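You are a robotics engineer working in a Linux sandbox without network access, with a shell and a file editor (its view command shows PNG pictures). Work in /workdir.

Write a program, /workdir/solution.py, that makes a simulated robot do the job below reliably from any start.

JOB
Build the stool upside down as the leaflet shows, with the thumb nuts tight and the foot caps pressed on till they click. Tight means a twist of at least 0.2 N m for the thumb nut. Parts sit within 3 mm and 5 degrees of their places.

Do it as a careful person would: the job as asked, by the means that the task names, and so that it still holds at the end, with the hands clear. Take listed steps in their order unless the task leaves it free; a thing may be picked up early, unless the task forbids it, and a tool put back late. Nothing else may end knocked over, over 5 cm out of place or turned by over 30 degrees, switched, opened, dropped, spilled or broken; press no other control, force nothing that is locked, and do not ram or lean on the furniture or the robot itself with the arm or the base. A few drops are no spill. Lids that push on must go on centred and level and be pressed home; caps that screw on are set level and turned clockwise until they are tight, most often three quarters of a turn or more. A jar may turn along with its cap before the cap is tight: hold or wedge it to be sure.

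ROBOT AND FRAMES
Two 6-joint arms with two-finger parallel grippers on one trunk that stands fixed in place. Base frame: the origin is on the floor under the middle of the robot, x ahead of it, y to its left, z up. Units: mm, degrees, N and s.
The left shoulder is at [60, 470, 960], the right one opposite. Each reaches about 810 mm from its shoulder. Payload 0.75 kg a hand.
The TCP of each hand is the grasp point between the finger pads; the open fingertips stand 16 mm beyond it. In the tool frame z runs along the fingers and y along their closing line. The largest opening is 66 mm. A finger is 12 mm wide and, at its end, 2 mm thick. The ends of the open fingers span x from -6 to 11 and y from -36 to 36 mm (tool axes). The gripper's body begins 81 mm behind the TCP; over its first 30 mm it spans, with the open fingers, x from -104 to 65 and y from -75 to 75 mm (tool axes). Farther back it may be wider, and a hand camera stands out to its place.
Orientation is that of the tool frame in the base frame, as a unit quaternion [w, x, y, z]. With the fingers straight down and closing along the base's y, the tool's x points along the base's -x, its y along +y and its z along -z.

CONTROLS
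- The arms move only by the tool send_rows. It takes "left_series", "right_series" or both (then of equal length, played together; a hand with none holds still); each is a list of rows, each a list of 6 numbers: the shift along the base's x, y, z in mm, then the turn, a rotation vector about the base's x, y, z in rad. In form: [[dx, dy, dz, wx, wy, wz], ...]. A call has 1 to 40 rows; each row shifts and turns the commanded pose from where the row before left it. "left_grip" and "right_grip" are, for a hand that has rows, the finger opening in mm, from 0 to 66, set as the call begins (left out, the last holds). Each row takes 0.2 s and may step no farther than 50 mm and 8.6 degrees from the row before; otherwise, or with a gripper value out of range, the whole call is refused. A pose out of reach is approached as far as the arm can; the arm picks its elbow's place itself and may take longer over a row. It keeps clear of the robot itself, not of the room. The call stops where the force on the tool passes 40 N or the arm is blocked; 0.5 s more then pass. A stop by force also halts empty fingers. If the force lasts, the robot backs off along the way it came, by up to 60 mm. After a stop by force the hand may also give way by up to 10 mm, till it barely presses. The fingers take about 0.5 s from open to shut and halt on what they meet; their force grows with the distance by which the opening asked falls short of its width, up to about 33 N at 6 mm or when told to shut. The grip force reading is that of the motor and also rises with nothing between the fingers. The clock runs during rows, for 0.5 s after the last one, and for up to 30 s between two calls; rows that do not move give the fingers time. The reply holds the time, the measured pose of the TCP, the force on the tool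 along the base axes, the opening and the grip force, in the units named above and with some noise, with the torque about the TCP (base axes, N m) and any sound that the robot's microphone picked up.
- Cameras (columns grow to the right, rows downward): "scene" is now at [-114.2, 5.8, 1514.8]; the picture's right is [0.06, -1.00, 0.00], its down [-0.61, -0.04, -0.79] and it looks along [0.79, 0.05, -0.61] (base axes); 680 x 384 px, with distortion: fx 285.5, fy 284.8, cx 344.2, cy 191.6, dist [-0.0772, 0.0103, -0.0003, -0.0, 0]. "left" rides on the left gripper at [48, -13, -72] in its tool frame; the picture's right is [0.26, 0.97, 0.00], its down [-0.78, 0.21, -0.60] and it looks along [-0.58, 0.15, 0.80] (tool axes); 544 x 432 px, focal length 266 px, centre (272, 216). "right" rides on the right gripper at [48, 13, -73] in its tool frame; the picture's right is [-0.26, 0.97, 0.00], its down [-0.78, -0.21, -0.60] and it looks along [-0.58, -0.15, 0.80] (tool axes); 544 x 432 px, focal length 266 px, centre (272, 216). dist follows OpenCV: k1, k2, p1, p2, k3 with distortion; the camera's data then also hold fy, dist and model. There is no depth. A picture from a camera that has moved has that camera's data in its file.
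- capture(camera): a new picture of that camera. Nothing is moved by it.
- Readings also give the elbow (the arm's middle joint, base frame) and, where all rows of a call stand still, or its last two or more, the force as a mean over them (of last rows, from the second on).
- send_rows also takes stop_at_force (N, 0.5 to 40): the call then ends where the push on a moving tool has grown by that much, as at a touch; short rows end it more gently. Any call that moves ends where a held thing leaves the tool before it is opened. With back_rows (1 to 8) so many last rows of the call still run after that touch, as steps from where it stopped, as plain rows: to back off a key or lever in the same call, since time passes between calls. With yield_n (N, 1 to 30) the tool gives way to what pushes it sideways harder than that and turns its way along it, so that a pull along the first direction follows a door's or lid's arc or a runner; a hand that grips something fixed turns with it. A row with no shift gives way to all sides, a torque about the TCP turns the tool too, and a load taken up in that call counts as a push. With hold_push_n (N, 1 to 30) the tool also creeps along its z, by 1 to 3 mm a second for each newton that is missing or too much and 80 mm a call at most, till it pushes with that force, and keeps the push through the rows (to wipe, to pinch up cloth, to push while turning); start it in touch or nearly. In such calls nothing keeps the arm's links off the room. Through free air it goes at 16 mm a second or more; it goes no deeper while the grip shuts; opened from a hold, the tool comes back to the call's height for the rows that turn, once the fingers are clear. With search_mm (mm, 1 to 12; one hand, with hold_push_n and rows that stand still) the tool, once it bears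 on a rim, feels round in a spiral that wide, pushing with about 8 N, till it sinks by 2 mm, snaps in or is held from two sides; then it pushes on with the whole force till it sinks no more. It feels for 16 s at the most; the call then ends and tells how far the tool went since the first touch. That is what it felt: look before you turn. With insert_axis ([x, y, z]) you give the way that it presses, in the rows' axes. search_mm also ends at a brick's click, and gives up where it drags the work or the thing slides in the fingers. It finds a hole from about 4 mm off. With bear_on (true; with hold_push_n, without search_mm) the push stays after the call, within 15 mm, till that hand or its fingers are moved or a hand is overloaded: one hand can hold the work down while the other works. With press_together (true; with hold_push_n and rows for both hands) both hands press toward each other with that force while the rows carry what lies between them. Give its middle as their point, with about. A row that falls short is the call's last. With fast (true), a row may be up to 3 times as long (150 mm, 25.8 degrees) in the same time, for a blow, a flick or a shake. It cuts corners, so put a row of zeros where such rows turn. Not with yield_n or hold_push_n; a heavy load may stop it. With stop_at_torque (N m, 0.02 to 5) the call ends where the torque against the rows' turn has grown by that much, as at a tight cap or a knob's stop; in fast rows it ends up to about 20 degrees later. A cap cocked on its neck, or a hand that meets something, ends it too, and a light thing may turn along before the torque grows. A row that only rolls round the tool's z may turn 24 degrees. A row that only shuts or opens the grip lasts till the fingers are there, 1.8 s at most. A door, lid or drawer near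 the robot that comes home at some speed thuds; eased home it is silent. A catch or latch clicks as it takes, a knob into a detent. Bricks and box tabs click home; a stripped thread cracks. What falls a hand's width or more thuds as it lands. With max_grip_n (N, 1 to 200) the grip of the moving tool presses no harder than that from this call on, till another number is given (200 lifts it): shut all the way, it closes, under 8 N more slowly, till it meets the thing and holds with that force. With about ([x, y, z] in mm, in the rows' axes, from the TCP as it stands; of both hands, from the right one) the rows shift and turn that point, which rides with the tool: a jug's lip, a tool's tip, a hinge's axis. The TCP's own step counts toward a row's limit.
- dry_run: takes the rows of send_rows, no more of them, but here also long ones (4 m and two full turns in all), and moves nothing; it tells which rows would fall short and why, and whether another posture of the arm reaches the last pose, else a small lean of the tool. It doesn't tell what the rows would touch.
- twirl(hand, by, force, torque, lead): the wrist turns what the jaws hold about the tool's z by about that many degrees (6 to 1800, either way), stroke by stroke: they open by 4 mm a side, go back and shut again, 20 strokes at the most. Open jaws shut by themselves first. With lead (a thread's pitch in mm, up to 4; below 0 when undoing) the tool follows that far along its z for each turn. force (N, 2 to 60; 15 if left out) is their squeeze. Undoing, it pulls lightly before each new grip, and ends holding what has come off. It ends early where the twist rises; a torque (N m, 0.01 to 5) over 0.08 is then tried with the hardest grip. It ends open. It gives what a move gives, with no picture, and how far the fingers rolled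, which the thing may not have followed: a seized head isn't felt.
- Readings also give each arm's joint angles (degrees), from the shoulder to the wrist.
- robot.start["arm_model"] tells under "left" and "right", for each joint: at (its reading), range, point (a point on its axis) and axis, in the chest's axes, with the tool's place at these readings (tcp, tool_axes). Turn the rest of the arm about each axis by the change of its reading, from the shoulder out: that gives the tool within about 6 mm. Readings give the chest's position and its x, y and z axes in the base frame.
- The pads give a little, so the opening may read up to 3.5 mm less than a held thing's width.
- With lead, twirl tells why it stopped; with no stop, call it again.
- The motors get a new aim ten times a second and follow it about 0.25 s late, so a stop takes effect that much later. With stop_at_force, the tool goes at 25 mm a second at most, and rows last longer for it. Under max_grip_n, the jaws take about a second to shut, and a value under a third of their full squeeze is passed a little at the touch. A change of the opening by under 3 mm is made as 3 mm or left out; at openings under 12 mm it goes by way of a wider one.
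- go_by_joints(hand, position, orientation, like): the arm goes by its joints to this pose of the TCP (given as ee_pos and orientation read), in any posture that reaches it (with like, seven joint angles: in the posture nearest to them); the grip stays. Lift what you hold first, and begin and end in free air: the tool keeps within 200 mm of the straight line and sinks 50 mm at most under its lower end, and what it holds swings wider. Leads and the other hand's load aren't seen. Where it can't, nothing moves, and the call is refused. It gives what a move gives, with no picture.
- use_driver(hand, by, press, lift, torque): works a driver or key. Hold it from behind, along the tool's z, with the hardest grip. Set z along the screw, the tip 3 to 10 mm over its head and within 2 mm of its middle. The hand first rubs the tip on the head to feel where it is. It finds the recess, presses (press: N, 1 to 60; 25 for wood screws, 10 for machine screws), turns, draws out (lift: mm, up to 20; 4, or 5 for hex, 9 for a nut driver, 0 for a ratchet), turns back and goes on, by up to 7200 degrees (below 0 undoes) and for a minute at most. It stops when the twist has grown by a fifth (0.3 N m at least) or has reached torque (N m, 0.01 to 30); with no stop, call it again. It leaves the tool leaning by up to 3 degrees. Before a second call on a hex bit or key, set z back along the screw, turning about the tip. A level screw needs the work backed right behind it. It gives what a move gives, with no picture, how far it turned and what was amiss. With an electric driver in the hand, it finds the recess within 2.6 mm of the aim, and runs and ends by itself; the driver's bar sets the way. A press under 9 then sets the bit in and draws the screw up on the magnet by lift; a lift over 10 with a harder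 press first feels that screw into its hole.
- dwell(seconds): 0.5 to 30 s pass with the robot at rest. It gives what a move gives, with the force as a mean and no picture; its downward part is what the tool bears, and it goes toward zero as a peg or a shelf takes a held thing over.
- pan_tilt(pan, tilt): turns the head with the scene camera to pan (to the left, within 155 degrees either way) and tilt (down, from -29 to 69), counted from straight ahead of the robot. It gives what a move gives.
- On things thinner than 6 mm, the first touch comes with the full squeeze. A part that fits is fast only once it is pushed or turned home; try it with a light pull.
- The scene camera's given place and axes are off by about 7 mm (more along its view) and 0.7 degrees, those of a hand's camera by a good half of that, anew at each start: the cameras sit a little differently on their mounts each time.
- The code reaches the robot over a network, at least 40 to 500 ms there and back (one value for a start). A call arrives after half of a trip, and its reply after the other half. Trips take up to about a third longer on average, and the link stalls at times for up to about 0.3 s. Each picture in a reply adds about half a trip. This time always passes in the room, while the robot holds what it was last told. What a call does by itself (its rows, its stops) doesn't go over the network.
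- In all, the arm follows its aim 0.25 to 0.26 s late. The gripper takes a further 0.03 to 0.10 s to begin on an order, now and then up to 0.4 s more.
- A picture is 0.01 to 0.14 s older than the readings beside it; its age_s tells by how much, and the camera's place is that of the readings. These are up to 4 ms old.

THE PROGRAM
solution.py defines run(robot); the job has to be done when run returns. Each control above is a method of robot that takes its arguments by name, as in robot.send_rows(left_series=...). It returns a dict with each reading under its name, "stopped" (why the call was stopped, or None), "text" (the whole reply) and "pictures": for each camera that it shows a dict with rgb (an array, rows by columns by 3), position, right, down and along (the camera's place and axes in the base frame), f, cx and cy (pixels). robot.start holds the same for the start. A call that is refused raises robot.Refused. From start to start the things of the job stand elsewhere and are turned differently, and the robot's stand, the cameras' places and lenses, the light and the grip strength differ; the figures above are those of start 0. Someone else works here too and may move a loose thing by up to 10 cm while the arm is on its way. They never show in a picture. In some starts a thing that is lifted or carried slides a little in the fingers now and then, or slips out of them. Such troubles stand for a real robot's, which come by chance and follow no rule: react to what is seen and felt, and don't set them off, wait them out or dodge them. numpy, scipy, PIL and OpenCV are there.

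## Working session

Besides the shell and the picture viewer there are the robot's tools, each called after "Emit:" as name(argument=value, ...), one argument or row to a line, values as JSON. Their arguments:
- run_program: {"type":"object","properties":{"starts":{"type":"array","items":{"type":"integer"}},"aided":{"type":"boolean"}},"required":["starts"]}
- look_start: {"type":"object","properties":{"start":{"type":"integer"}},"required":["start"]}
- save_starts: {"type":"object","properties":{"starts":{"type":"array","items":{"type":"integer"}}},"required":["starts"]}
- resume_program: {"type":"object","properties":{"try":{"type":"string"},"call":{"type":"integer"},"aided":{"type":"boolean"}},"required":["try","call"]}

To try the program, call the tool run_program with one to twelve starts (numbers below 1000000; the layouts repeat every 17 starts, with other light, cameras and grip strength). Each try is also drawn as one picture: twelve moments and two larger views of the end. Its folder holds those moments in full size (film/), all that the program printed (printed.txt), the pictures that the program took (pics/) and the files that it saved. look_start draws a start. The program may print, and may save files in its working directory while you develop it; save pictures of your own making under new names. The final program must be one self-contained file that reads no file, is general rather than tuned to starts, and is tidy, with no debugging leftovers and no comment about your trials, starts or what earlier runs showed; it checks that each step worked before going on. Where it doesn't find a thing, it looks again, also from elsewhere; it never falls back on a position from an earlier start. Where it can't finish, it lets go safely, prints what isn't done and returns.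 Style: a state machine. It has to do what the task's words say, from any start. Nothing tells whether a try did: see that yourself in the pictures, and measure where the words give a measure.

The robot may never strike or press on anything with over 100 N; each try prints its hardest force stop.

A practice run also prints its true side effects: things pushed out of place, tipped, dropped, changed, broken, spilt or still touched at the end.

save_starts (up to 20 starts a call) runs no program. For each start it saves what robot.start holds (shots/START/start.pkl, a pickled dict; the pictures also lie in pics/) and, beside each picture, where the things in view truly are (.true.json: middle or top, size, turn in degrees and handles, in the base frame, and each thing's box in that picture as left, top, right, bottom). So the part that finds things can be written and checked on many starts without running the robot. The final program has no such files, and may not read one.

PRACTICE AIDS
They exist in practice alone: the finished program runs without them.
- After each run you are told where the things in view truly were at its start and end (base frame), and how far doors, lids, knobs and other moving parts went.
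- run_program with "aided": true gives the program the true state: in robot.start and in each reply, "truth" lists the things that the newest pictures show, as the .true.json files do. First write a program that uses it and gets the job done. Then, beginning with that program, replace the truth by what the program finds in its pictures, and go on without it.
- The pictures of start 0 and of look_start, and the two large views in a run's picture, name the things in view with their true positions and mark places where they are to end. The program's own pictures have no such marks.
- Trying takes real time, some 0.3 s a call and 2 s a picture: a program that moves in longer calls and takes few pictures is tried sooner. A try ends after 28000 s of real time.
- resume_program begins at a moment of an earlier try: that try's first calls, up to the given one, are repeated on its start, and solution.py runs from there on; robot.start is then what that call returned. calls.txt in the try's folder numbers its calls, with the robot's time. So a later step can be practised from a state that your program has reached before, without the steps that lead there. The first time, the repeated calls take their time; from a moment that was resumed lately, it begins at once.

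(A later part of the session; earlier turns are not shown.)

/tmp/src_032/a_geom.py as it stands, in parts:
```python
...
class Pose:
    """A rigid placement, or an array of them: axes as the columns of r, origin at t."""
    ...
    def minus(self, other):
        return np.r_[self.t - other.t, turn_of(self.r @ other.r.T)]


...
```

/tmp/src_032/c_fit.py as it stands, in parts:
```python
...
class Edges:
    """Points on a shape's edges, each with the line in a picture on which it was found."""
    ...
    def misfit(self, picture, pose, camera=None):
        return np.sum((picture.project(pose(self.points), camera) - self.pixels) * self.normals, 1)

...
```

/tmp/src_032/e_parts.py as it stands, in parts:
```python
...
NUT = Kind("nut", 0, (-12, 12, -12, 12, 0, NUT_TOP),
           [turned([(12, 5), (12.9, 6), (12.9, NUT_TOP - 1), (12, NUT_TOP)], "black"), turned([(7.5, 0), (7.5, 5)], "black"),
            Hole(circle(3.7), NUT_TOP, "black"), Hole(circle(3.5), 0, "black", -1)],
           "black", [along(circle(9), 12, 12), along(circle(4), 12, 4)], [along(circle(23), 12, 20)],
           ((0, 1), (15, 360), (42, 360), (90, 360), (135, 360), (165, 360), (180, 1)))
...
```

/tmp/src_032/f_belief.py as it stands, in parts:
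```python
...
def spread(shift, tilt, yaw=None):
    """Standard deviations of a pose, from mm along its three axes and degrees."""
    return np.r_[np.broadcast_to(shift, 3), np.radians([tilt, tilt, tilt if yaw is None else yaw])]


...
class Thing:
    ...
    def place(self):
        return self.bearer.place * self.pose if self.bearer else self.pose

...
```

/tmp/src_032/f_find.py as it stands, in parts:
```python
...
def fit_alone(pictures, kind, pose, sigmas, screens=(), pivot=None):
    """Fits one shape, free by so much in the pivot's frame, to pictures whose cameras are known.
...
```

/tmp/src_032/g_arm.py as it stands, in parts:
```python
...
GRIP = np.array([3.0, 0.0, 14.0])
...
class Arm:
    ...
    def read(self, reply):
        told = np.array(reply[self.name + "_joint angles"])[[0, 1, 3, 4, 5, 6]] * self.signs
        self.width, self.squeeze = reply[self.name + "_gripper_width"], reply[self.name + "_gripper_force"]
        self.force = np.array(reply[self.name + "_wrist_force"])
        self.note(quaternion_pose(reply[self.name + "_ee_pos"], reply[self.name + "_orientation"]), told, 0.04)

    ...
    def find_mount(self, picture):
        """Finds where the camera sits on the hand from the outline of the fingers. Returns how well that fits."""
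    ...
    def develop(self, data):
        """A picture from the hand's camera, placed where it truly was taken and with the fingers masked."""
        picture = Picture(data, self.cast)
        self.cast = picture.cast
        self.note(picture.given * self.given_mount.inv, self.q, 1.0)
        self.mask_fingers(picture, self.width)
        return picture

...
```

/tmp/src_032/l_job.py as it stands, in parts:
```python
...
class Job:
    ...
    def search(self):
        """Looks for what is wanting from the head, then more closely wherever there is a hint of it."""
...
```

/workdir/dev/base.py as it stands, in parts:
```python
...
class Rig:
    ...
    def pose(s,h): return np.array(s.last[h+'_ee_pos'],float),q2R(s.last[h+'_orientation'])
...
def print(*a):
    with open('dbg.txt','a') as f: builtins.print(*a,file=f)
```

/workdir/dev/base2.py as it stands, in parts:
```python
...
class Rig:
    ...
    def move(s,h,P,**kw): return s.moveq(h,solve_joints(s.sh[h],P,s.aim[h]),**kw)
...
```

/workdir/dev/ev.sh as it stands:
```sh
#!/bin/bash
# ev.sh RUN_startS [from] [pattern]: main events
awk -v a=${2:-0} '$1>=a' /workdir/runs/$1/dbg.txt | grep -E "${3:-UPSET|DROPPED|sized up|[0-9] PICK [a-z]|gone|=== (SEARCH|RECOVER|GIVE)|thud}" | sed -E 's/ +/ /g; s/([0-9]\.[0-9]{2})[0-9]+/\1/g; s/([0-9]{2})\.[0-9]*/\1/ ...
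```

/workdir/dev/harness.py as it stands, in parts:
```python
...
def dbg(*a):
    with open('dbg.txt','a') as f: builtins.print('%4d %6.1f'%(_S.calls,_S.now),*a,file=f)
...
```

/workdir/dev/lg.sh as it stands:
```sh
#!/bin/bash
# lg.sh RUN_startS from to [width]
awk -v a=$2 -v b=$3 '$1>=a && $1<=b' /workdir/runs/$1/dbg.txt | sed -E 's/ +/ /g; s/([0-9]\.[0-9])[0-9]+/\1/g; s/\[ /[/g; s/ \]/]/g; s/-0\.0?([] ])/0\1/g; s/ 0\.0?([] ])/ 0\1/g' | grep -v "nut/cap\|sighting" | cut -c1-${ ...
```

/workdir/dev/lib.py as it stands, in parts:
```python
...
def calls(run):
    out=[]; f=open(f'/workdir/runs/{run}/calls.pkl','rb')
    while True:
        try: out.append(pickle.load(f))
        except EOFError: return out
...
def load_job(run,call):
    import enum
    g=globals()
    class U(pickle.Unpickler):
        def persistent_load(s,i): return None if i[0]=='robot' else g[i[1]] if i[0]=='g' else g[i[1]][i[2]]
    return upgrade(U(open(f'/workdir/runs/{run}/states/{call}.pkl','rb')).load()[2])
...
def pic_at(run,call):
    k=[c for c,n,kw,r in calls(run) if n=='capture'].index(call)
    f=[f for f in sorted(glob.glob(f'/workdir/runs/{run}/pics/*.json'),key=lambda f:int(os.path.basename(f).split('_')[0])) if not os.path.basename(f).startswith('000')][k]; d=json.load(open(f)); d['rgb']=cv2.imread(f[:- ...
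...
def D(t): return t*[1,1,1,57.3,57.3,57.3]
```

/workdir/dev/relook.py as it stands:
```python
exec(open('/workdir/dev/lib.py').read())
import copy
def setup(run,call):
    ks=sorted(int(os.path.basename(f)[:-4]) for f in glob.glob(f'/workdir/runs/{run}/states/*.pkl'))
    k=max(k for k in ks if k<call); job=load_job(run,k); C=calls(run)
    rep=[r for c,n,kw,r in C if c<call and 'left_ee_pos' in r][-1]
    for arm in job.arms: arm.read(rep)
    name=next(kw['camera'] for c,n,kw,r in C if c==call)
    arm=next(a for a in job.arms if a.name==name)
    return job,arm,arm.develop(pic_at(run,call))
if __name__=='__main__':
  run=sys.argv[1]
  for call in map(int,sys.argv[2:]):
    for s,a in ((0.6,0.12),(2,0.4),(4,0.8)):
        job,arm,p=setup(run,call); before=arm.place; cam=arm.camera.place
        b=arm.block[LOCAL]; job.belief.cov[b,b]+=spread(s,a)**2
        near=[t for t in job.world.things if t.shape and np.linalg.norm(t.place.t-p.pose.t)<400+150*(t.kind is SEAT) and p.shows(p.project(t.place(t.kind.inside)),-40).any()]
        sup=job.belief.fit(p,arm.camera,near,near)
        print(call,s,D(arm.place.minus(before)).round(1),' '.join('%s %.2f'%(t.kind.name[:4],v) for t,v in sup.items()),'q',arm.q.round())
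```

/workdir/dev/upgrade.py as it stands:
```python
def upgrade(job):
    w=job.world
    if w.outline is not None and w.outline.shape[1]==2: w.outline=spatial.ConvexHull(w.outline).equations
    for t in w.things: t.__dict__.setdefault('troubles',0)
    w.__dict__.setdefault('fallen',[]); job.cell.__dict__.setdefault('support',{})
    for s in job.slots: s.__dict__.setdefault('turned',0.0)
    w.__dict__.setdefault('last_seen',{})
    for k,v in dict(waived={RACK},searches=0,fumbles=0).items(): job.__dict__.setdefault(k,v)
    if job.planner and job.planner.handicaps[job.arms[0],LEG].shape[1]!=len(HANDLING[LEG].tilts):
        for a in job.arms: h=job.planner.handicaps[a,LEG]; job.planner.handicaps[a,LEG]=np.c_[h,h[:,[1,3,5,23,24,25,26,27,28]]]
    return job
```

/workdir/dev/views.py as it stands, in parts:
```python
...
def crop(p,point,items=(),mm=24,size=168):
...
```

View /tmp/m.png

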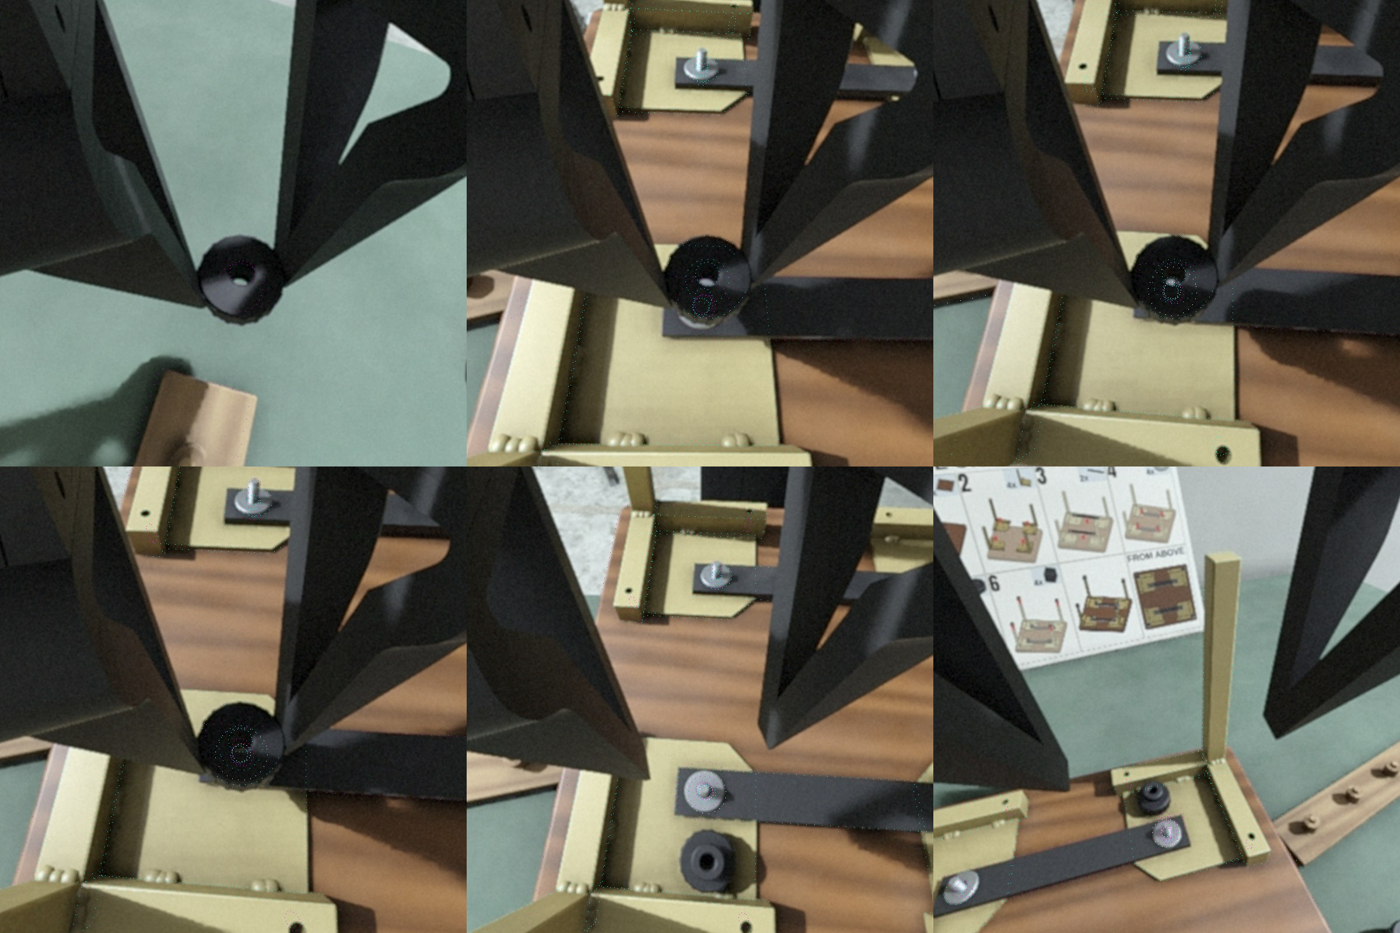

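```bash
cd /workdir; cat > dev/tr.py <<'E'
# tr.py RUN from to name : truth of the thing of this name nearest to the nearer hand, per call, with the read TCP
import sys,pickle,numpy as np
from scipy.spatial.transform import Rotation
run,a,b,name,hand=sys.argv[1],int(sys.argv[2]),int(sys.argv[3]),sys.argv[4],sys.argv[5]
f=open(f'/workdir/runs/{run}/calls.pkl','rb'); last=None
while True:
    try: c,n,kw,r=pickle.load(f)
    except EOFError: break
    if hand+'_ee_pos' in r: at=np.array(r[hand+'_ee_pos']); q=r[hand+'_orientation']; R=Rotation.from_quat([*q[1:],q[0]]).as_matrix(); w=r[hand+'_gripper_width']; F=r[hand+'_wrist_force']
    if a<=c<=b and n=='capture' and r.get('truth'):
        T=[t for t in r['truth'] if name in t['name']]
        if T:
            t=min(T,key=lambda t:np.linalg.norm(np.array(t['centre'])-at))
            print(c,t['centre'],'tilt',t['tilt'],'yaw',t['yaw'],'in read tool',((t['centre']-at)@R).round(1),'w',w,'F',F)
E
python3 dev/tr.py 032_start2 762 797 nut right; bash dev/lg.sh 032_start2 763 772 175 | grep -E "look|gripped"
```

```text
762 [402.0, -408.0, 748.0] tilt 0 yaw -42.0 in read tool [-41.4 249.3 294. ] w 31.8 F [0.7, -0.5, -0.4]
765 [511.0, -366.0, 748.0] tilt 0 yaw 1.0 in read tool [ 6.9  1.6 58.9] w 37.8 F [-4.5, -0.7, 0.2]
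767 [511.0, -366.0, 748.0] tilt 0 yaw 1.0 in read tool [ 4.2  0.7 32.8] w 37.8 F [1.1, 0.4, 1.3]
769 [511.0, -366.0, 748.0] tilt 0 yaw 1.0 in read tool [ 2.6  0.4 14.8] w 37.8 F [0.5, -0.9, 1.2]
772 [512.0, -365.0, 782.0] tilt 0 yaw 1.0 in read tool [ 3.6  0.2 14.2] w 24.5 F [0.6, 0.7, -2.2]
774 [476.0, -56.0, 814.0] tilt 1 yaw -118.0 in read tool [ 0.3  4.6 15.5] w 24.5 F [-4.6, -6.1, -0.3]
776 [477.0, -55.0, 795.0] tilt 0 yaw -118.0 in read tool [ 0.6  5.  16.4] w 24.5 F [0.7, 0.5, 1.7]
780 [481.0, -54.0, 802.0] tilt 6 yaw -115.0 in read tool [-0.9  5.3 17.6] w 24.5 F [5.4, 5.5, -1.3]
785 [481.0, -55.0, 793.0] tilt 6 yaw -115.0 in read tool [ 0.2  5.9 17.3] w 24.5 F [1.8, 4.1, -1.0]
789 [508.0, -53.0, 773.0] tilt 180 yaw -48.0 in read tool [15.8  7.7 90.3] w 37.5 F [5.2, 4.5, -0.5]
791 [508.0, -53.0, 773.0] tilt 180 yaw -48.0 in read tool [-25.7  -0.3 174.1] w 65.5 F [2.5, 3.6, -1.3]
793 [508.0, -53.0, 773.0] tilt 180 yaw -48.0 in read tool [-22.6 -16.2 164.9] w 65.5 F [3.5, 3.3, 0.4]
797 [508.0, -53.0, 773.0] tilt 180 yaw -48.0 in read tool [-12.7 -13.4 209.7] w 65.5 F [-0.1, 0.4, -2.0]
 765 1387.1 look r [0.1 -0.6 -0.3 0 0 0] wash 0.4 nut 0.4 nut 0.5
 767 1389.0 look r [0 0 0.1 0 0 0] wash 0.6 nut 0 nut 0.5
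 769 1390.8 look r [0.0 0 -0.2 0 0.0 0] wash 0.5 nut 0.3
 770 1392.4 gripped nut 24.5 24.4 [0.2 -0.2 -0.3 -0.1 -0.2 0]
 772 1394.2 look r [-0.1 -0.1 0 0 0 0.0] wash 0.4 nut 0.3 nut 0.2 | held 0.2 [0 0 -0.1 0 0 0]
```

```bash
cd /workdir; sed -n 40,80p dev/lib.py | grep -n "def " ; cat > /tmp/q4.py <<'E'
exec(open('/workdir/dev/relook.py').read().split("if __name__")[0])
run='032_start2'
job=load_job(run,772)
for arm in job.arms: print(arm.name,'mount',D(arm.camera.pose.minus(arm.given_mount)).round(2))
C=calls(run)
for call in (762,765,767,769,772,774,789,791,793,797):
    job,arm,p=setup(run,call); p.blocked[:]=0
    q=arm.find_mount(p); print(call,arm.name,arm.width,'%.2f'%q,D(arm.camera.pose.minus(arm.given_mount)).round(2))
job,arm,p=setup(run,772)
job=load_job(run,772); t=job.arms[1].held
exec(open('/workdir/dev/views.py').read().split("if __name__")[0].split('\n',1)[1])
arm=job.arms[1]; p=arm.develop(pic_at(run,772)); print(t.pose.t)
im=crop(p,t.place(NUT.middle),[(NUT,t.place)],mm=22,size=600)
cv2.imwrite('/tmp/m.png',im[...,::-1])
E
python3 /tmp/q4.py
```

```text
3:def zoom(p,items,centre,half=(45,35),k=8,found=True):
14:def calls(run):
19:def pics_of(run):
21:def paintmap(p):
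25:def gam(p): return np.clip(255*(p.rgb/255)**.7,0,255).astype('uint8')
26:def track(run):
left mount [ 0.69 -3.16 -7.52 -0.25 -0.27  0.39]
right mount [-1.59  0.41 -0.1  -0.27  0.2   0.08]
762 left 31.5 0.71 [-0.7   0.39 -2.64  0.29 -0.19  1.83]
765 right 37.8 1.00 [-1.67  0.44  0.08 -0.23  0.25  0.11]
767 right 37.8 1.00 [-1.67  0.36  0.02 -0.26  0.28  0.08]
769 right 37.8 0.86 [-1.65  0.44  0.01 -0.25  0.24  0.12]
772 right 24.5 0.70 [-3.92 -2.38  3.29 -1.56  1.03 -0.59]
774 right 24.5 0.70 [-2.    0.19  1.57 -0.28  0.09  0.1 ]
789 right 37.5 0.76 [-1.8  -0.04  0.32 -0.37  0.29 -0.09]
791 right 65.5 0.92 [-1.84  0.57  0.07 -0.21  0.28  0.2 ]
793 right 65.5 0.90 [-1.69  0.5   0.11 -0.2   0.17  0.12]
797 right 65.5 0.88 [-1.73  0.56  0.12 -0.18  0.19  0.14]
[ 1.51 -0.1  24.39]
```

View /tmp/m.png

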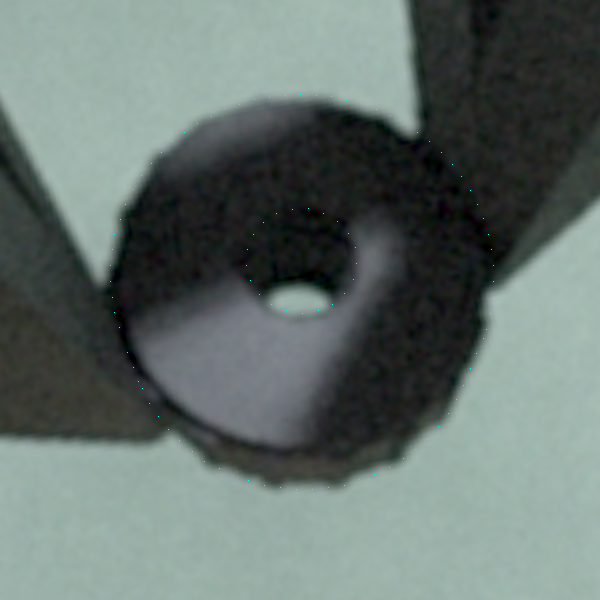

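```bash
cd /workdir; cat > dev/inhand.py <<'E'
# inhand.py KIND RUN... : first looks at held parts: support at the hand-over pose, outline thickening (mm)
exec(open('/workdir/dev/relook.py').read().split("if __name__")[0])
import re
def held_looks(kindname,runs):
    for run in runs:
        L=open(f'/workdir/runs/{run}/dbg.txt').read().splitlines()
        for l in L:
            if '=== FIT' in l:
                call=int(l.split()[0]); job=load_job(run,call); arm=job.move.arm
                if arm.held and arm.held.kind.name==kindname:
                    try: p=arm.develop(pic_at(run,call))
                    except Exception as e: continue
                    yield run,call,job,arm,p
if __name__=='__main__':
  for run,call,job,arm,p in held_looks(sys.argv[1],sys.argv[2:]):
    t=arm.held; nominal=arm.place*job.move.grasp.inv
    place,s,c=fit_alone([p],t.kind,nominal,spread((1,1,0.01),0.01),(),arm.place*Pose(None,GRIP))
    e=Edges(p,t.kind.shape,place,3,(),2.); m=e.misfit(p,place); k=p.f/np.linalg.norm(place.t-p.pose.t)
    o=e.outline&(e.weight>.2)
    print(run[4:],call,arm.name[0],'tilt %2.0f'%(180-job.move.grasp.lean),'sup %.2f'%s,'too wide by %.2f +- %.2f mm'%(np.median(m[o])/k,np.std(m[o])/k),'n',o.sum(),e.expected,'shift',((place.t-nominal.t)@arm.place.r).round(1),'believed',D(t.pose.minus(job.move.grasp.inv)).round(1))
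E
python3 dev/inhand.py nut 032_start{2,3,4,5,9}
```

```text
start2 772 r tilt 10 sup 0.32 too wide by 0.18 +- 0.39 mm n 11 108 shift [ 0.1 -0.2 -0. ] believed [ 0.4 -0.1 -0.4  0.1  0.3 -0.1]
start2 816 r tilt 10 sup 0.58 too wide by -0.01 +- 0.26 mm n 32 103 shift [ 0.  -0.1 -0. ] believed [-0.1 -0.2 -0.1  0.7 -0.6  0. ]
start2 951 r tilt  0 sup 0.36 too wide by 0.67 +- 0.44 mm n 27 109 shift [ 0.5 -0.5  0. ] believed [ 1.2 -0.1  0.2 -1.   2.4  0.3]
start2 1054 r tilt 20 sup 0.37 too wide by 0.54 +- 0.34 mm n 16 109 shift [ 0.2 -0.4  0. ] believed [ 0.2 -0.3  0.  -0.2  0.1  0.2]
start2 1174 l tilt  5 sup 0.45 too wide by 0.40 +- 0.41 mm n 21 100 shift [-0.4  0.2  0. ] believed [-0.7  0.1  0.1  0.4 -0.6 -0.3]
start2 1195 l tilt  5 sup 0.48 too wide by 0.31 +- 0.38 mm n 29 100 shift [-0.6  0.5  0. ] believed [-0.9  0.4 -0.3 -0.4 -1.5 -0.5]
start3 353 r tilt  0 sup 0.56 too wide by 0.20 +- 0.28 mm n 42 107 shift [-1.4  0.2  0. ] believed [-1.7  0.3  0.3 -0.7 -0.3 -0.9]
start3 452 r tilt 15 sup 0.52 too wide by 0.00 +- 0.52 mm n 44 111 shift [-0.4 -0.7 -0. ] believed [-0.2 -0.1 -1.2  0.  -0.4  0.5]
start3 666 r tilt 15 sup 0.75 too wide by 0.19 +- 0.43 mm n 68 106 shift [ 0.2 -0.1 -0. ] believed [-0.3 -0.2  0.4  1.4 -2.4  0.1]
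start3 822 r tilt 20 sup 0.38 too wide by 0.60 +- 0.42 mm n 29 112 shift [-0.1 -0.5  0. ] believed [ 0.1 -0.2  0.2 -1.   0.4  0.3]
start3 953 l tilt  0 sup 0.50 too wide by 0.04 +- 0.19 mm n 25 112 shift [-0.8  0.4  0. ] believed [-0.7  0.1 -0.8  0.8 -1.  -0.2]
start4 1208 r tilt  0 sup 0.47 too wide by 0.38 +- 0.47 mm n 34 113 shift [1.5 0.4 0. ] believed [ 1.  -0.2  1.3  0.   0.2 -0. ]
start5 529 r tilt  0 sup 0.52 too wide by 0.30 +- 0.35 mm n 48 108 shift [0.6 0.  0. ] believed [ 0.5 -0.1  1.9 -0.4  0.9  0.4]
start5 673 r tilt 15 sup 0.82 too wide by 0.22 +- 0.37 mm n 69 110 shift [1.1 0.2 0. ] believed [ 0.7 -0.2  1.3  1.4  1.3 -0.3]
start5 1034 r tilt 15 sup 0.61 too wide by 0.11 +- 0.26 mm n 46 107 shift [-0.4  0.4  0. ] believed [-0.8  0.2  1.  -0.3  0.2 -0.2]
start5 1115 l tilt  0 sup 0.52 too wide by -0.17 +- 0.42 mm n 34 106 shift [-0.5 -0.3 -0. ] believed [-1.  -0.5  0.2  1.4 -1.9 -0.9]
start5 1219 r tilt 15 sup 0.79 too wide by -0.06 +- 0.44 mm n 61 104 shift [-0.  -0.4 -0. ] believed [ 0.1 -0.4 -0.5  0.4 -1.4 -1. ]
start5 1482 l tilt 20 sup 0.86 too wide by -0.10 +- 0.27 mm n 72 107 shift [-0.   0.2 -0. ] believed [ 0.3  0.  -0.6  0.6 -0.3 -0.1]
start9 587 r tilt  5 sup 0.73 too wide by 0.11 +- 0.40 mm n 57 101 shift [-0.7 -0.5 -0. ] believed [-1.2 -0.3  0.2 -0.2 -1.2  0.1]
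start9 619 r tilt 10 sup 0.67 too wide by 0.16 +- 0.35 mm n 43 98 shift [-0.  -0.1  0. ] believed [-1.5 -0.1  1.9 -0.1 -0.8 -0.5]
start9 729 r tilt  0 sup 0.60 too wide by 0.36 +- 0.36 mm n 42 101 shift [0.6 0.  0. ] believed [-0.3 -0.   1.7 -0.2  0.3 -0. ]
start9 833 r tilt 10 sup 0.63 too wide by 0.36 +- 0.41 mm n 54 104 shift [ 0.4 -0.6  0. ] believed [ 0.2  0.   1.1 -1.1 -0.6 -0.2]
start9 954 l tilt 25 sup 0.73 too wide by 0.39 +- 0.31 mm n 55 106 shift [-0.2  0.5  0. ] believed [-0.5  0.4  0.2  0.2 -0.7  0.3]
```

```bash
cd /workdir; python3 dev/tr.py 032_start5 680 716 nut right; bash dev/lg.sh 032_start5 683 715 150 | grep -vE "route|===" | cut -c1-150
```

```text
683 [496.0, -19.0, 786.0] tilt 0 yaw 125.0 in read tool [ 2.9  2.3 19.8] w 24.5 F [3.1, 2.6, 3.8]
690 [496.0, -19.0, 786.0] tilt 0 yaw 125.0 in read tool [ 3.7  2.8 66.1] w 38.5 F [3.9, 3.7, -1.1]
692 [496.0, -19.0, 786.0] tilt 0 yaw 125.0 in read tool [ 5.3  0.1 59.2] w 38.5 F [0.0, -0.7, 1.2]
695 [496.0, -19.0, 786.0] tilt 0 yaw 125.0 in read tool [ 0.5  3.6 14.8] w 38.5 F [-4.4, -4.8, -0.3]
704 [504.0, -52.0, 773.0] tilt 180 yaw -61.0 in read tool [-1.2 33.1 30.3] w 38.1 F [-2.6, -4.1, -0.5]
710 [504.0, -52.0, 773.0] tilt 180 yaw -61.0 in read tool [-1.4 33.8 30.2] w 38.1 F [-0.4, 0.4, -0.9]
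 683 999.3 in hand 0.4 -> 0.5 [-4.9 -1.4 3.0 4.1 -11.1 0.7]
 683 999.3 look r [0 0.1 0 0. 0 0] seat 1.0 leg 0.6 leg 0.6 stra 0.9 stra 0.3 nut 0.3 nut 0.4 | held 0.4 [0.0 0 0.1 0 0.2 0]
 683 999.3 entered [0.2 -0.1 6.4] 1.3
 683 999.3 lower [0.2 -0.1 0.4 0.3 -1.2 -0.2] pent [-0.3 0.2 0] F [3.1 2.6 3.8]
 684 1000.8 nudge [-0.2 0.1 -3.6 0 0. 0] by [0.3 1.2 -4.3] exp [-0.2 0 -3.6 -0.1 0.1 0] got [0.8 0.9 0.1 0.1 0.1 0]
 684 1000.8 lower [1.1 0.7 0.6 0.5 -1.1 -0.2] pent [0.2 2.0 -0.3] F [-0.8 -1. 4.9]
 685 1001.8 nudge [-1.1 -0.7 -3.5 0 0. 0] by [-1.1 -0.7 -0.9] exp [-1.2 -0.7 -3.4 -0.1 0.1 0] got [0.1 0.1 0 0 -0.1 0]
 685 1001.8 lower [1.2 0.8 0.5 0.6 -1.2 -0.2] pent [-0.4 1.5 -1.3] F [0.8 1.2 11.2]
 686 1002.8 nudge [-1.2 -0.8 -2.4 0 0. 0] by [-0.6 -0.3 0.1] exp [-1.2 -0.8 -2.4 -0.1 0.1 0] got [0 0 0 0 -0.1 0]
 686 1002.8 lower [1.2 0.7 0.5 0.6 -1.4 -0.2] pent [-1.1 0.8 -2.0] F [2.1 2. 10.6]
 686 1002.8 down [1.2 0.7 6.5] 1.6
 689 1006.9 follow r 5 miss [0.0 -0.4 0.5 -0.1 -0.1 0.1] F [3.9 3.7 -1.1]
 690 1006.9 look r [0.5 0.2 0.1 0 0 0] seat 0.9 wash 0.6 leg 0.6 leg 0.6 leg 0.7 leg 0.9 stra 0.9 stra 0.5 nut 0.5 wash 0.5 wash 0.5 nut 0.6
 690 1006.9 CHECK nut 0.6 [0.5 -0.1 6.0 0.3 -1.4 -0.1]
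 690 1006.9 strokes 6.9 right tilt 21 100
 691 1010.2 follow r 4 miss [0 0 0.4 0 -0.2 0.1] F [0. -0.7 1.2]
 692 1010.2 look r [0.0 0.3 -0.2 0 0 0] seat 0.8 leg 0.7 leg 0.7 leg 0.7 leg 0.6 stra 0.6 stra 0.7 nut 0.6 wash 0.6 nut 0.5
 693 1013.0 follow r 7 miss [0.0 0 0.0 0 -0.1 0.2] F [-2.5 -4.8 0.8]
 695 1014.6 look r [0.3 0.5 0.1 0 0 -0.1] seat 0.4 leg 0.6 stra 0.7 stra 0.4 nut 0.6
 696 1016.0 nudge [-1.3 -1.7 1.5 0 0. 0] by [-1.7 1.7 7.5] exp [-1.0 -1.4 1.1 -0.4 0.3 -0.2] got [1.0 0 2.7 -0.2 0.2 0]
 697 1017.1 nudge [-2.4 -1.6 -1.2 0.2 -0.2 0] by [-3.7 2.5 6.8] exp [-2.3 -1.6 -0.6 -0.6 0.4 -0.1] got [-4.8 1.2 -0.2 -0.5 0.3 0.1]
 698 1018.1 nudge [2.4 -2.9 -0.9 0.7 -0.6 -0.2] by [4.4 -5.6 1.0] exp [2.2 -2.7 -1.1 -0.1 0.1 0] got [1.2 -5.2 -4.1 -0.4 0.4 -0.1]
 700 1020.9 STROKE 0 turned 54 twist 0 width 24.8 height 5.7 miss [0.4 1.8 -1.9]
 702 1024.7 STROKE 1 turned 53 twist 0 width 0 height 5.5 miss [0.7 -2.2 -0.4]
 704 1026.7 look r [0.1 0.7 -0.1 0.1 -0.1 -0.4] seat 1.0 leg 0.7 leg 0.6 stra 0.6 stra 0.4 nut 0.1 wash 0 nut 0.2
 705 1028.4 nudge [1.6 2.5 1.2 0 0. 0] by [0.8 1.2 -1.2] exp [1.7 2.3 1.2 0.3 -0.2 0] got [2.2 2.1 3.8 0.4 -0.1 0.1]
 706 1029.4 nudge [-0.6 0.4 -2.6 -0.4 0.1 -0.1] by [-1.3 -1.3 -4.2] exp [-0.3 0 -2.4 0.1 0 0.1] got [-1.0 -0.7 -3.6 0 0.1 0.1]
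 708 1032.2 STROKE 2 turned 54 twist 0 width 0 height 5.2 miss [0.0 -3.1 -0.6]
 710 1034.2 look r [0.4 0.4 0 0.0 0 0] seat 0.7 leg 0.7 leg 0.6 stra 0.6 stra 0.3 nut 0 wash 0 nut 0.2
 711 1036.0 nudge [1.4 1.9 0.9 0 0. 0] by [0.5 1.1 -3.2] exp [1.4 1.8 1.0 0.3 -0.2 0] got [1.7 1.5 2.1 0.3 0 0.2]
 712 1037.0 nudge [-0.2 0.4 -1.2 -0.3 0 -0.2] by [-1.4 -0.9 -2.8] exp [-0.1 0.1 -1.2 0.1 0 0] got [-0.1 0 -2.7 0 -0.1 0.1]
 713 1038.0 nudge [-0.1 0.4 1.4 -0.3 0.1 -0.4] by [-1.5 3.9 2.2] exp [0 0.4 1.4 0 0 -0.1] got [-0.7 3.0 4.7 0.1 -0.1 0]
 715 1040.8 STROKE 3 turned 54 twist 0 width 0 height 4.9 miss [0.1 -2.5 -0.3]
 715 1040.8 UPSET TIGHTEN Upset('lost hold of the nut')
```

```bash
cd /workdir; python3 dev/tr.py 032_start5 1034 1053 nut right; bash dev/lg.sh 032_start5 1034 1046 175 | grep -E "look|hand|lower|entered|feel"; grep -hE -B1 " down " runs/032_start*/dbg.txt | grep -A1 lower | grep -oE "F \[.*\]|down .*" | paste - - | awk '{gsub(/[][]/," "); if ($8>4.9) printf "%s/%s ", $4, $8}'
```

```text
1034 [551.0, -209.0, 783.0] tilt 1 yaw 171.0 in read tool [ 3.9  0.7 16.5] w 24.5 F [0.0, 0.6, -2.2]
1036 [494.0, -21.0, 815.0] tilt 0 yaw -114.0 in read tool [ 1.8  2.3 17.8] w 24.5 F [-4.4, -5.1, -0.4]
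1038 [498.0, -19.0, 798.0] tilt 0 yaw -113.0 in read tool [ 2.4  2.9 18.5] w 24.5 F [1.3, 0.4, 1.5]
1039 [497.0, -19.0, 798.0] tilt 0 yaw -113.0 in read tool [ 1.6  2.4 18.3] w 24.5 F [1.3, 0.4, 1.5]
1044 [498.0, -22.0, 790.0] tilt 0 yaw -113.0 in read tool [ 2.2  2.9 18.5] w 24.5 F [-2.1, -3.0, 1.4]
1049 [513.0, -20.0, 779.0] tilt 95 yaw -86.0 in read tool [13.1 12.  77.8] w 38.5 F [4.3, 4.9, -1.1]
1051 [513.0, -20.0, 779.0] tilt 95 yaw -86.0 in read tool [-25.7 -12.8 164.8] w 66.1 F [4.4, 3.8, -0.1]
1053 [513.0, -20.0, 779.0] tilt 95 yaw -86.0 in read tool [ -5.3  12.8 162. ] w 66.1 F [-4.2, -1.2, 0.4]
1034 1941.8 look r [0.2 0 -0.1 0 0 0] seat 1.0 leg 0.8 nut 0.6 | held 0.6 [0.3 0.1 0.4 0 0 -0.3]
1036 1946.5 in hand 0.3 -> 0.4 [-2.7 -1.4 -0.3 4.8 -9.1 1.9]
1036 1946.5 look r [0.0 0.1 0 0.0 0 0.] seat 0.8 leg 0.6 leg 0.6 leg 0.7 leg 0.9 stra 0.8 stra 0.4 nut 0.4 wash 0.8 nut 0.3 | held 0.3 [0 0 0 0.0 0.1 0]
1038 1948.8 in hand 0.3 -> 0.4 [-3.8 -1.7 1.8 5.0 -9.6 2.1]
1038 1948.8 look r [0.2 0.3 0 0 0 0] seat 0.8 wash 1.0 leg 0.6 leg 0.6 leg 0.6 stra 0.9 stra 0.2 nut 0.3 | held 0.3 [-0.1 -0.1 0 0.1 -0.4 0.1]
1039 1948.8 in hand 0.3 -> 0.5 [-2.4 -1.9 1.6 5.8 -4.9 2.3]
1039 1948.8 look r [0.0 0 0.0 0 0 0] seat 0.8 wash 1.0 leg 0.6 leg 0.6 leg 0.5 stra 0.9 stra 0.2 nut 0.5 | held 0.5 [-2.3 -2.1 1.4 6.1 -4.8 2.5]
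1039 1948.8 feel [-1.9 0.4 5.2 3.2 7.5 -0.9] pent [1.4 2.2 0.8]
1040 1951.0 feel [-0.3 0.8 4.7 3.3 7.6 -0.8] pent [1.3 0.9 -0.4]
1041 1952.0 feel [-0.7 -1.8 0.8 3.1 7.9 -0.9] pent [0.4 0.5 0.8]
1042 1953.1 feel [-1.5 -0.9 0.8 3.2 7.9 -0.8] pent [1.6 1.7 0.7]
1043 1954.1 feel [-1.4 -1.3 -2.1 3.1 7.9 -0.9] pent [1.0 0.9 0.2]
1044 1954.1 look r [0.3 0.1 0 0 0 0] seat 0.7 leg 0.6 leg 0.6 leg 0.5 stra 0.7 stra 0.3 nut 0.5 | held 0.5 [0.0 0 0.2 0 0.6 0.2]
1044 1954.1 entered [-1.7 -1.9 7.0] 8.0
1044 1954.1 lower [-1.7 -1.9 1.0 3.4 7.2 -1.1] pent [2.6 2.4 0.5] F [-2.1 -3. 1.4]
1045 1955.5 lower [0.9 0.9 1.0 3.8 7.1 -1.0] pent [0.5 0.6 -4.4] F [-4.4 -5.1 5.1]
-1./7.11 9.2/5.63 10.5/5.09 7.9/6.89 4.7/4.98 5.3/5.12 0.8/7.13 12.6/6.76 2.2/8.96 1.1/4.92 4.7/5.17 12.3/5.04 10.6/6.53 5.1/7.08 6.8/6.51 9.6/6.88 11./5.72 12.8/7.13 8.7/6.77 
```

```bash
cd /workdir; python3 dev/tr.py 032_start4 1205 1280 nut right | cut -c1-110 | head -20; dev/ev.sh 032_start4 1205 "in hand|entered|down|>>" | head -24
```

```text
1208 [613.0, -473.0, 783.0] tilt 0 yaw -151.0 in read tool [ 5.6 -0.6 16.2] w 24.6 F [-0.5, 0.6, -3.3]
1210 [469.0, -121.0, 815.0] tilt 1 yaw -64.0 in read tool [11.1  1.  15.5] w 24.6 F [-4.5, -4.6, 0.7]
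1212 [472.0, -122.0, 798.0] tilt 1 yaw -64.0 in read tool [10.4  0.6 15.8] w 24.6 F [-3.8, -4.1, -0.2]
1213 [472.0, -122.0, 798.0] tilt 1 yaw -64.0 in read tool [10.4  0.6 15.8] w 24.6 F [-3.8, -4.1, -0.2]
1217 [473.0, -124.0, 789.0] tilt 1 yaw -64.0 in read tool [11.2  1.1 16.2] w 24.6 F [-3.8, -3.0, 0.6]
1223 [474.0, -120.0, 806.0] tilt 0 yaw -64.0 in read tool [10.5  1.  15.9] w 24.6 F [-0.9, 0.1, -2.3]
1225 [475.0, -121.0, 804.0] tilt 1 yaw -64.0 in read tool [11.2  0.6 15.7] w 24.6 F [3.8, 4.8, -0.8]
1227 [472.0, -123.0, 800.0] tilt 1 yaw -64.0 in read tool [10.4  1.1 16.1] w 24.6 F [3.5, 3.1, -1.1]
1230 [474.0, -126.0, 791.0] tilt 2 yaw -64.0 in read tool [11.1  0.8 15.6] w 24.6 F [3.0, 3.3, 0.0]
1233 [474.0, -124.0, 807.0] tilt 2 yaw -64.0 in read tool [10.6  1.3 15.6] w 24.6 F [-1.0, -0.9, -2.5]
1235 [472.0, -122.0, 799.0] tilt 1 yaw -64.0 in read tool [11.   0.5 15.7] w 24.6 F [-5.0, -5.2, 0.0]
1237 [472.0, -121.0, 800.0] tilt 1 yaw -63.0 in read tool [10.2  0.9 15.8] w 24.6 F [-5.1, -3.7, 0.6]
1242 [473.0, -123.0, 790.0] tilt 2 yaw -63.0 in read tool [10.8  1.5 15.9] w 24.6 F [0.7, 2.1, 1.3]
1247 [473.0, -122.0, 808.0] tilt 2 yaw -63.0 in read tool [11.   1.  15.2] w 24.6 F [-0.6, -0.9, -2.7]
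1249 [473.0, -123.0, 800.0] tilt 3 yaw -64.0 in read tool [10.1  1.4 15.6] w 24.6 F [0.9, 0.6, 0.7]
1250 [473.0, -124.0, 799.0] tilt 3 yaw -64.0 in read tool [11.1  1.5 16.6] w 24.6 F [0.9, 0.6, 0.7]
1257 [471.0, -123.0, 792.0] tilt 3 yaw -64.0 in read tool [10.3  1.2 14.9] w 24.6 F [-4.4, -4.1, -0.1]
1262 [473.0, -122.0, 808.0] tilt 0 yaw -62.0 in read tool [ 9.5  0.5 15.3] w 24.6 F [-1.8, -0.2, -1.7]
1264 [474.0, -123.0, 805.0] tilt 1 yaw -62.0 in read tool [10.2  0.3 15.9] w 24.6 F [4.6, 5.3, -1.8]
1266 [473.0, -124.0, 801.0] tilt 1 yaw -62.0 in read tool [10.   0.3 15.6] w 24.6 F [4.8, 4.7, -0.8]
1208 2829 in hand 0.51 -> 0.42 [0.58 -0.92 0.57 3.88 9.87 -0.19]
1212 2838 in hand 0.49 -> 0.54 [-0.96 0.56 -0.87 -2.39 -4.8 0.12]
1213 2838 in hand 0.47 -> 0.50 [-0.49 0.23 -1.19 -0.93 -3.55 -0.06]
1217 2844 in hand 0.47 -> 0.58 [-0.69 0.43 -1.25 -1.63 -4.42 0.64]
1217 2844 entered [1.43 -0.11 6.16] 0.2
1220 2849 down [-0.23 0.52 3.44] 0.4
1223 2852 in hand 0.54 -> 0.58 [-1.54 0.89 -0.54 -3.47 -6.7 1.01]
1225 2855 in hand 0.53 -> 0.59 [-1.51 0.92 -0.8 -3.58 -6.95 1.11]
1227 2857 in hand 0.47 -> 0.46 [-0.77 0.66 -0.92 -2.6 -4.49 0.83]
1230 2861 in hand 0.45 -> 0.52 [-1.84 0.49 -1.33 -1.84 -8.94 0.34]
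1230 2861 entered [2.92 -2.63 6.87] 1.1
1233 2864 in hand 0.49 -> 0.54 [-1.69 0.91 -1.16 -3.5 -8.24 0.88]
1235 2867 in hand 0.49 -> 0.44 [-2.19 0.13 -1.05 -0.33 -10 0.07]
1237 2869 in hand 0.54 -> 0.53 [-0.61 0.34 -2.01 -1.07 -5.99 0.69]
1242 2875 in hand 0.43 -> 0.51 [-1.5 0.76 -1.75 -2.82 -8.28 1.17]
1242 2875 entered [2.08 0.5 5.88] 0.6
1244 2879 down [-0.24 0.57 2.84] 0.6
1247 2882 in hand 0.48 -> 0.59 [-1.43 0.83 -1.77 -3.02 -8.81 0.97]
1249 2885 in hand 0.43 -> 0.54 [-1.59 0.85 -1.76 -3.2 -8.88 1.18]
1250 2885 in hand 0.45 -> 0.54 [-1.28 0.83 -1.84 -3.08 -7.81 1.4]
1257 2895 in hand 0.41 -> 0.49 [-0.72 -0.12 -2.1 0.79 -6.35 -0.02]
1257 2895 entered [-0.18 0.84 7.18] 0.5
1259 2898 down [-0.7 1.1 1.75] 0.8
1262 2901 in hand 0.49 -> 0.57 [-1.26 -0.12 -0.87 0.72 -6.01 -0.39]
```

```bash
cd /workdir; python3 - <<'E'
import re,glob
for f in sorted(glob.glob('runs/032_start*/dbg.txt')+glob.glob('runs/029_start*/dbg.txt')):
    kind=''
    for l in open(f):
        m=re.search(r'\d PICK (\w+)',l)
        if m: kind=m.group(1)
        m=re.search(r'^ *(\d+).*in hand ([\d.]+) -> ([\d.]+) \[(.*)\]',l)
        if m and float(m.group(3))>=max(float(m.group(2))+.15,.53): print(f[5:8],f[14:16],m.group(1),kind,m.group(2),m.group(3),' '.join('%.1f'%float(x) for x in m.group(4).split()))
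E
```

```text
029 10 1057 cap 0.35 0.56 -3.2 -0.1 -1.3 0.3 -7.9 0.3
029 4/ 496 strap 0.25 0.72 -12.6 -0.7 3.4 4.5 -3.6 0.1
029 5/ 98 leg 0.16 0.65 -7.0 -5.3 -2.3 2.5 -2.9 0.2
029 5/ 676 nut 0.11 0.67 -0.2 -0.6 6.7 2.4 -0.8 -0.1
029 7/ 34 nut 0.38 0.53 -2.0 0.2 -1.5 -1.7 -9.0 0.1
029 7/ 567 nut 0.43 0.60 -4.3 -1.2 2.3 3.9 -9.6 1.7
029 7/ 1032 cap 0.48 0.66 -1.2 0.3 1.4 -0.5 2.2 -0.4
029 7/ 1150 cap 0.43 0.65 -0.7 -0.7 1.9 1.3 -0.1 0.5
029 9/ 141 leg 0.25 0.71 -9.5 0.5 -0.5 -0.2 -3.9 -0.0
032 2/ 32 nut 0.43 0.61 -4.8 -0.4 3.3 1.3 -13.7 1.0
032 2/ 494 leg 0.14 0.76 17.4 0.5 22.6 -0.2 11.9 -0.1
032 2/ 496 leg 0.07 0.68 45.1 -1.0 32.0 0.6 24.0 -0.1
032 2/ 500 leg 0.07 0.89 -41.2 1.6 -25.8 -1.1 -21.0 0.4
032 2/ 776 nut 0.53 0.72 -5.0 -1.9 4.1 5.7 -8.5 2.2
032 2/ 1057 nut 0.27 0.55 0.8 -1.1 2.4 4.0 4.1 2.4
032 2/ 1177 nut 0.38 0.71 -6.1 1.1 8.1 -3.6 -15.2 -0.5
032 2/ 1198 nut 0.43 0.66 -0.9 -0.9 6.0 2.9 0.3 0.5
032 2/ 1311 nut 0.32 0.55 2.7 -0.6 -6.2 4.6 0.4 3.9
032 4/ 1185 washer 0.36 0.71 -0.1 0.2 -1.7 -1.9 -12.9 0.9
032 5/ 1039 nut 0.36 0.55 -2.4 -1.9 1.7 5.8 -4.9 2.4
032 8/ 506 washer 0.15 0.97 3.8 0.5 2.9 -3.0 7.1 -0.5
032 9/ 206 leg 0.29 0.60 13.6 -0.5 3.9 0.2 6.0 0.1
032 9/ 278 leg 0.39 0.57 4.4 -0.4 1.0 -0.0 1.6 -0.4
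032 9/ 596 nut 0.38 0.54 -3.5 0.2 -2.8 -2.5 -14.6 1.1
032 9/ 600 nut 0.53 0.74 0.9 -0.5 4.6 2.8 11.2 1.2
032 9/ 1115 cap 0.44 0.68 2.3 0.3 2.2 -0.5 4.1 -0.4
```

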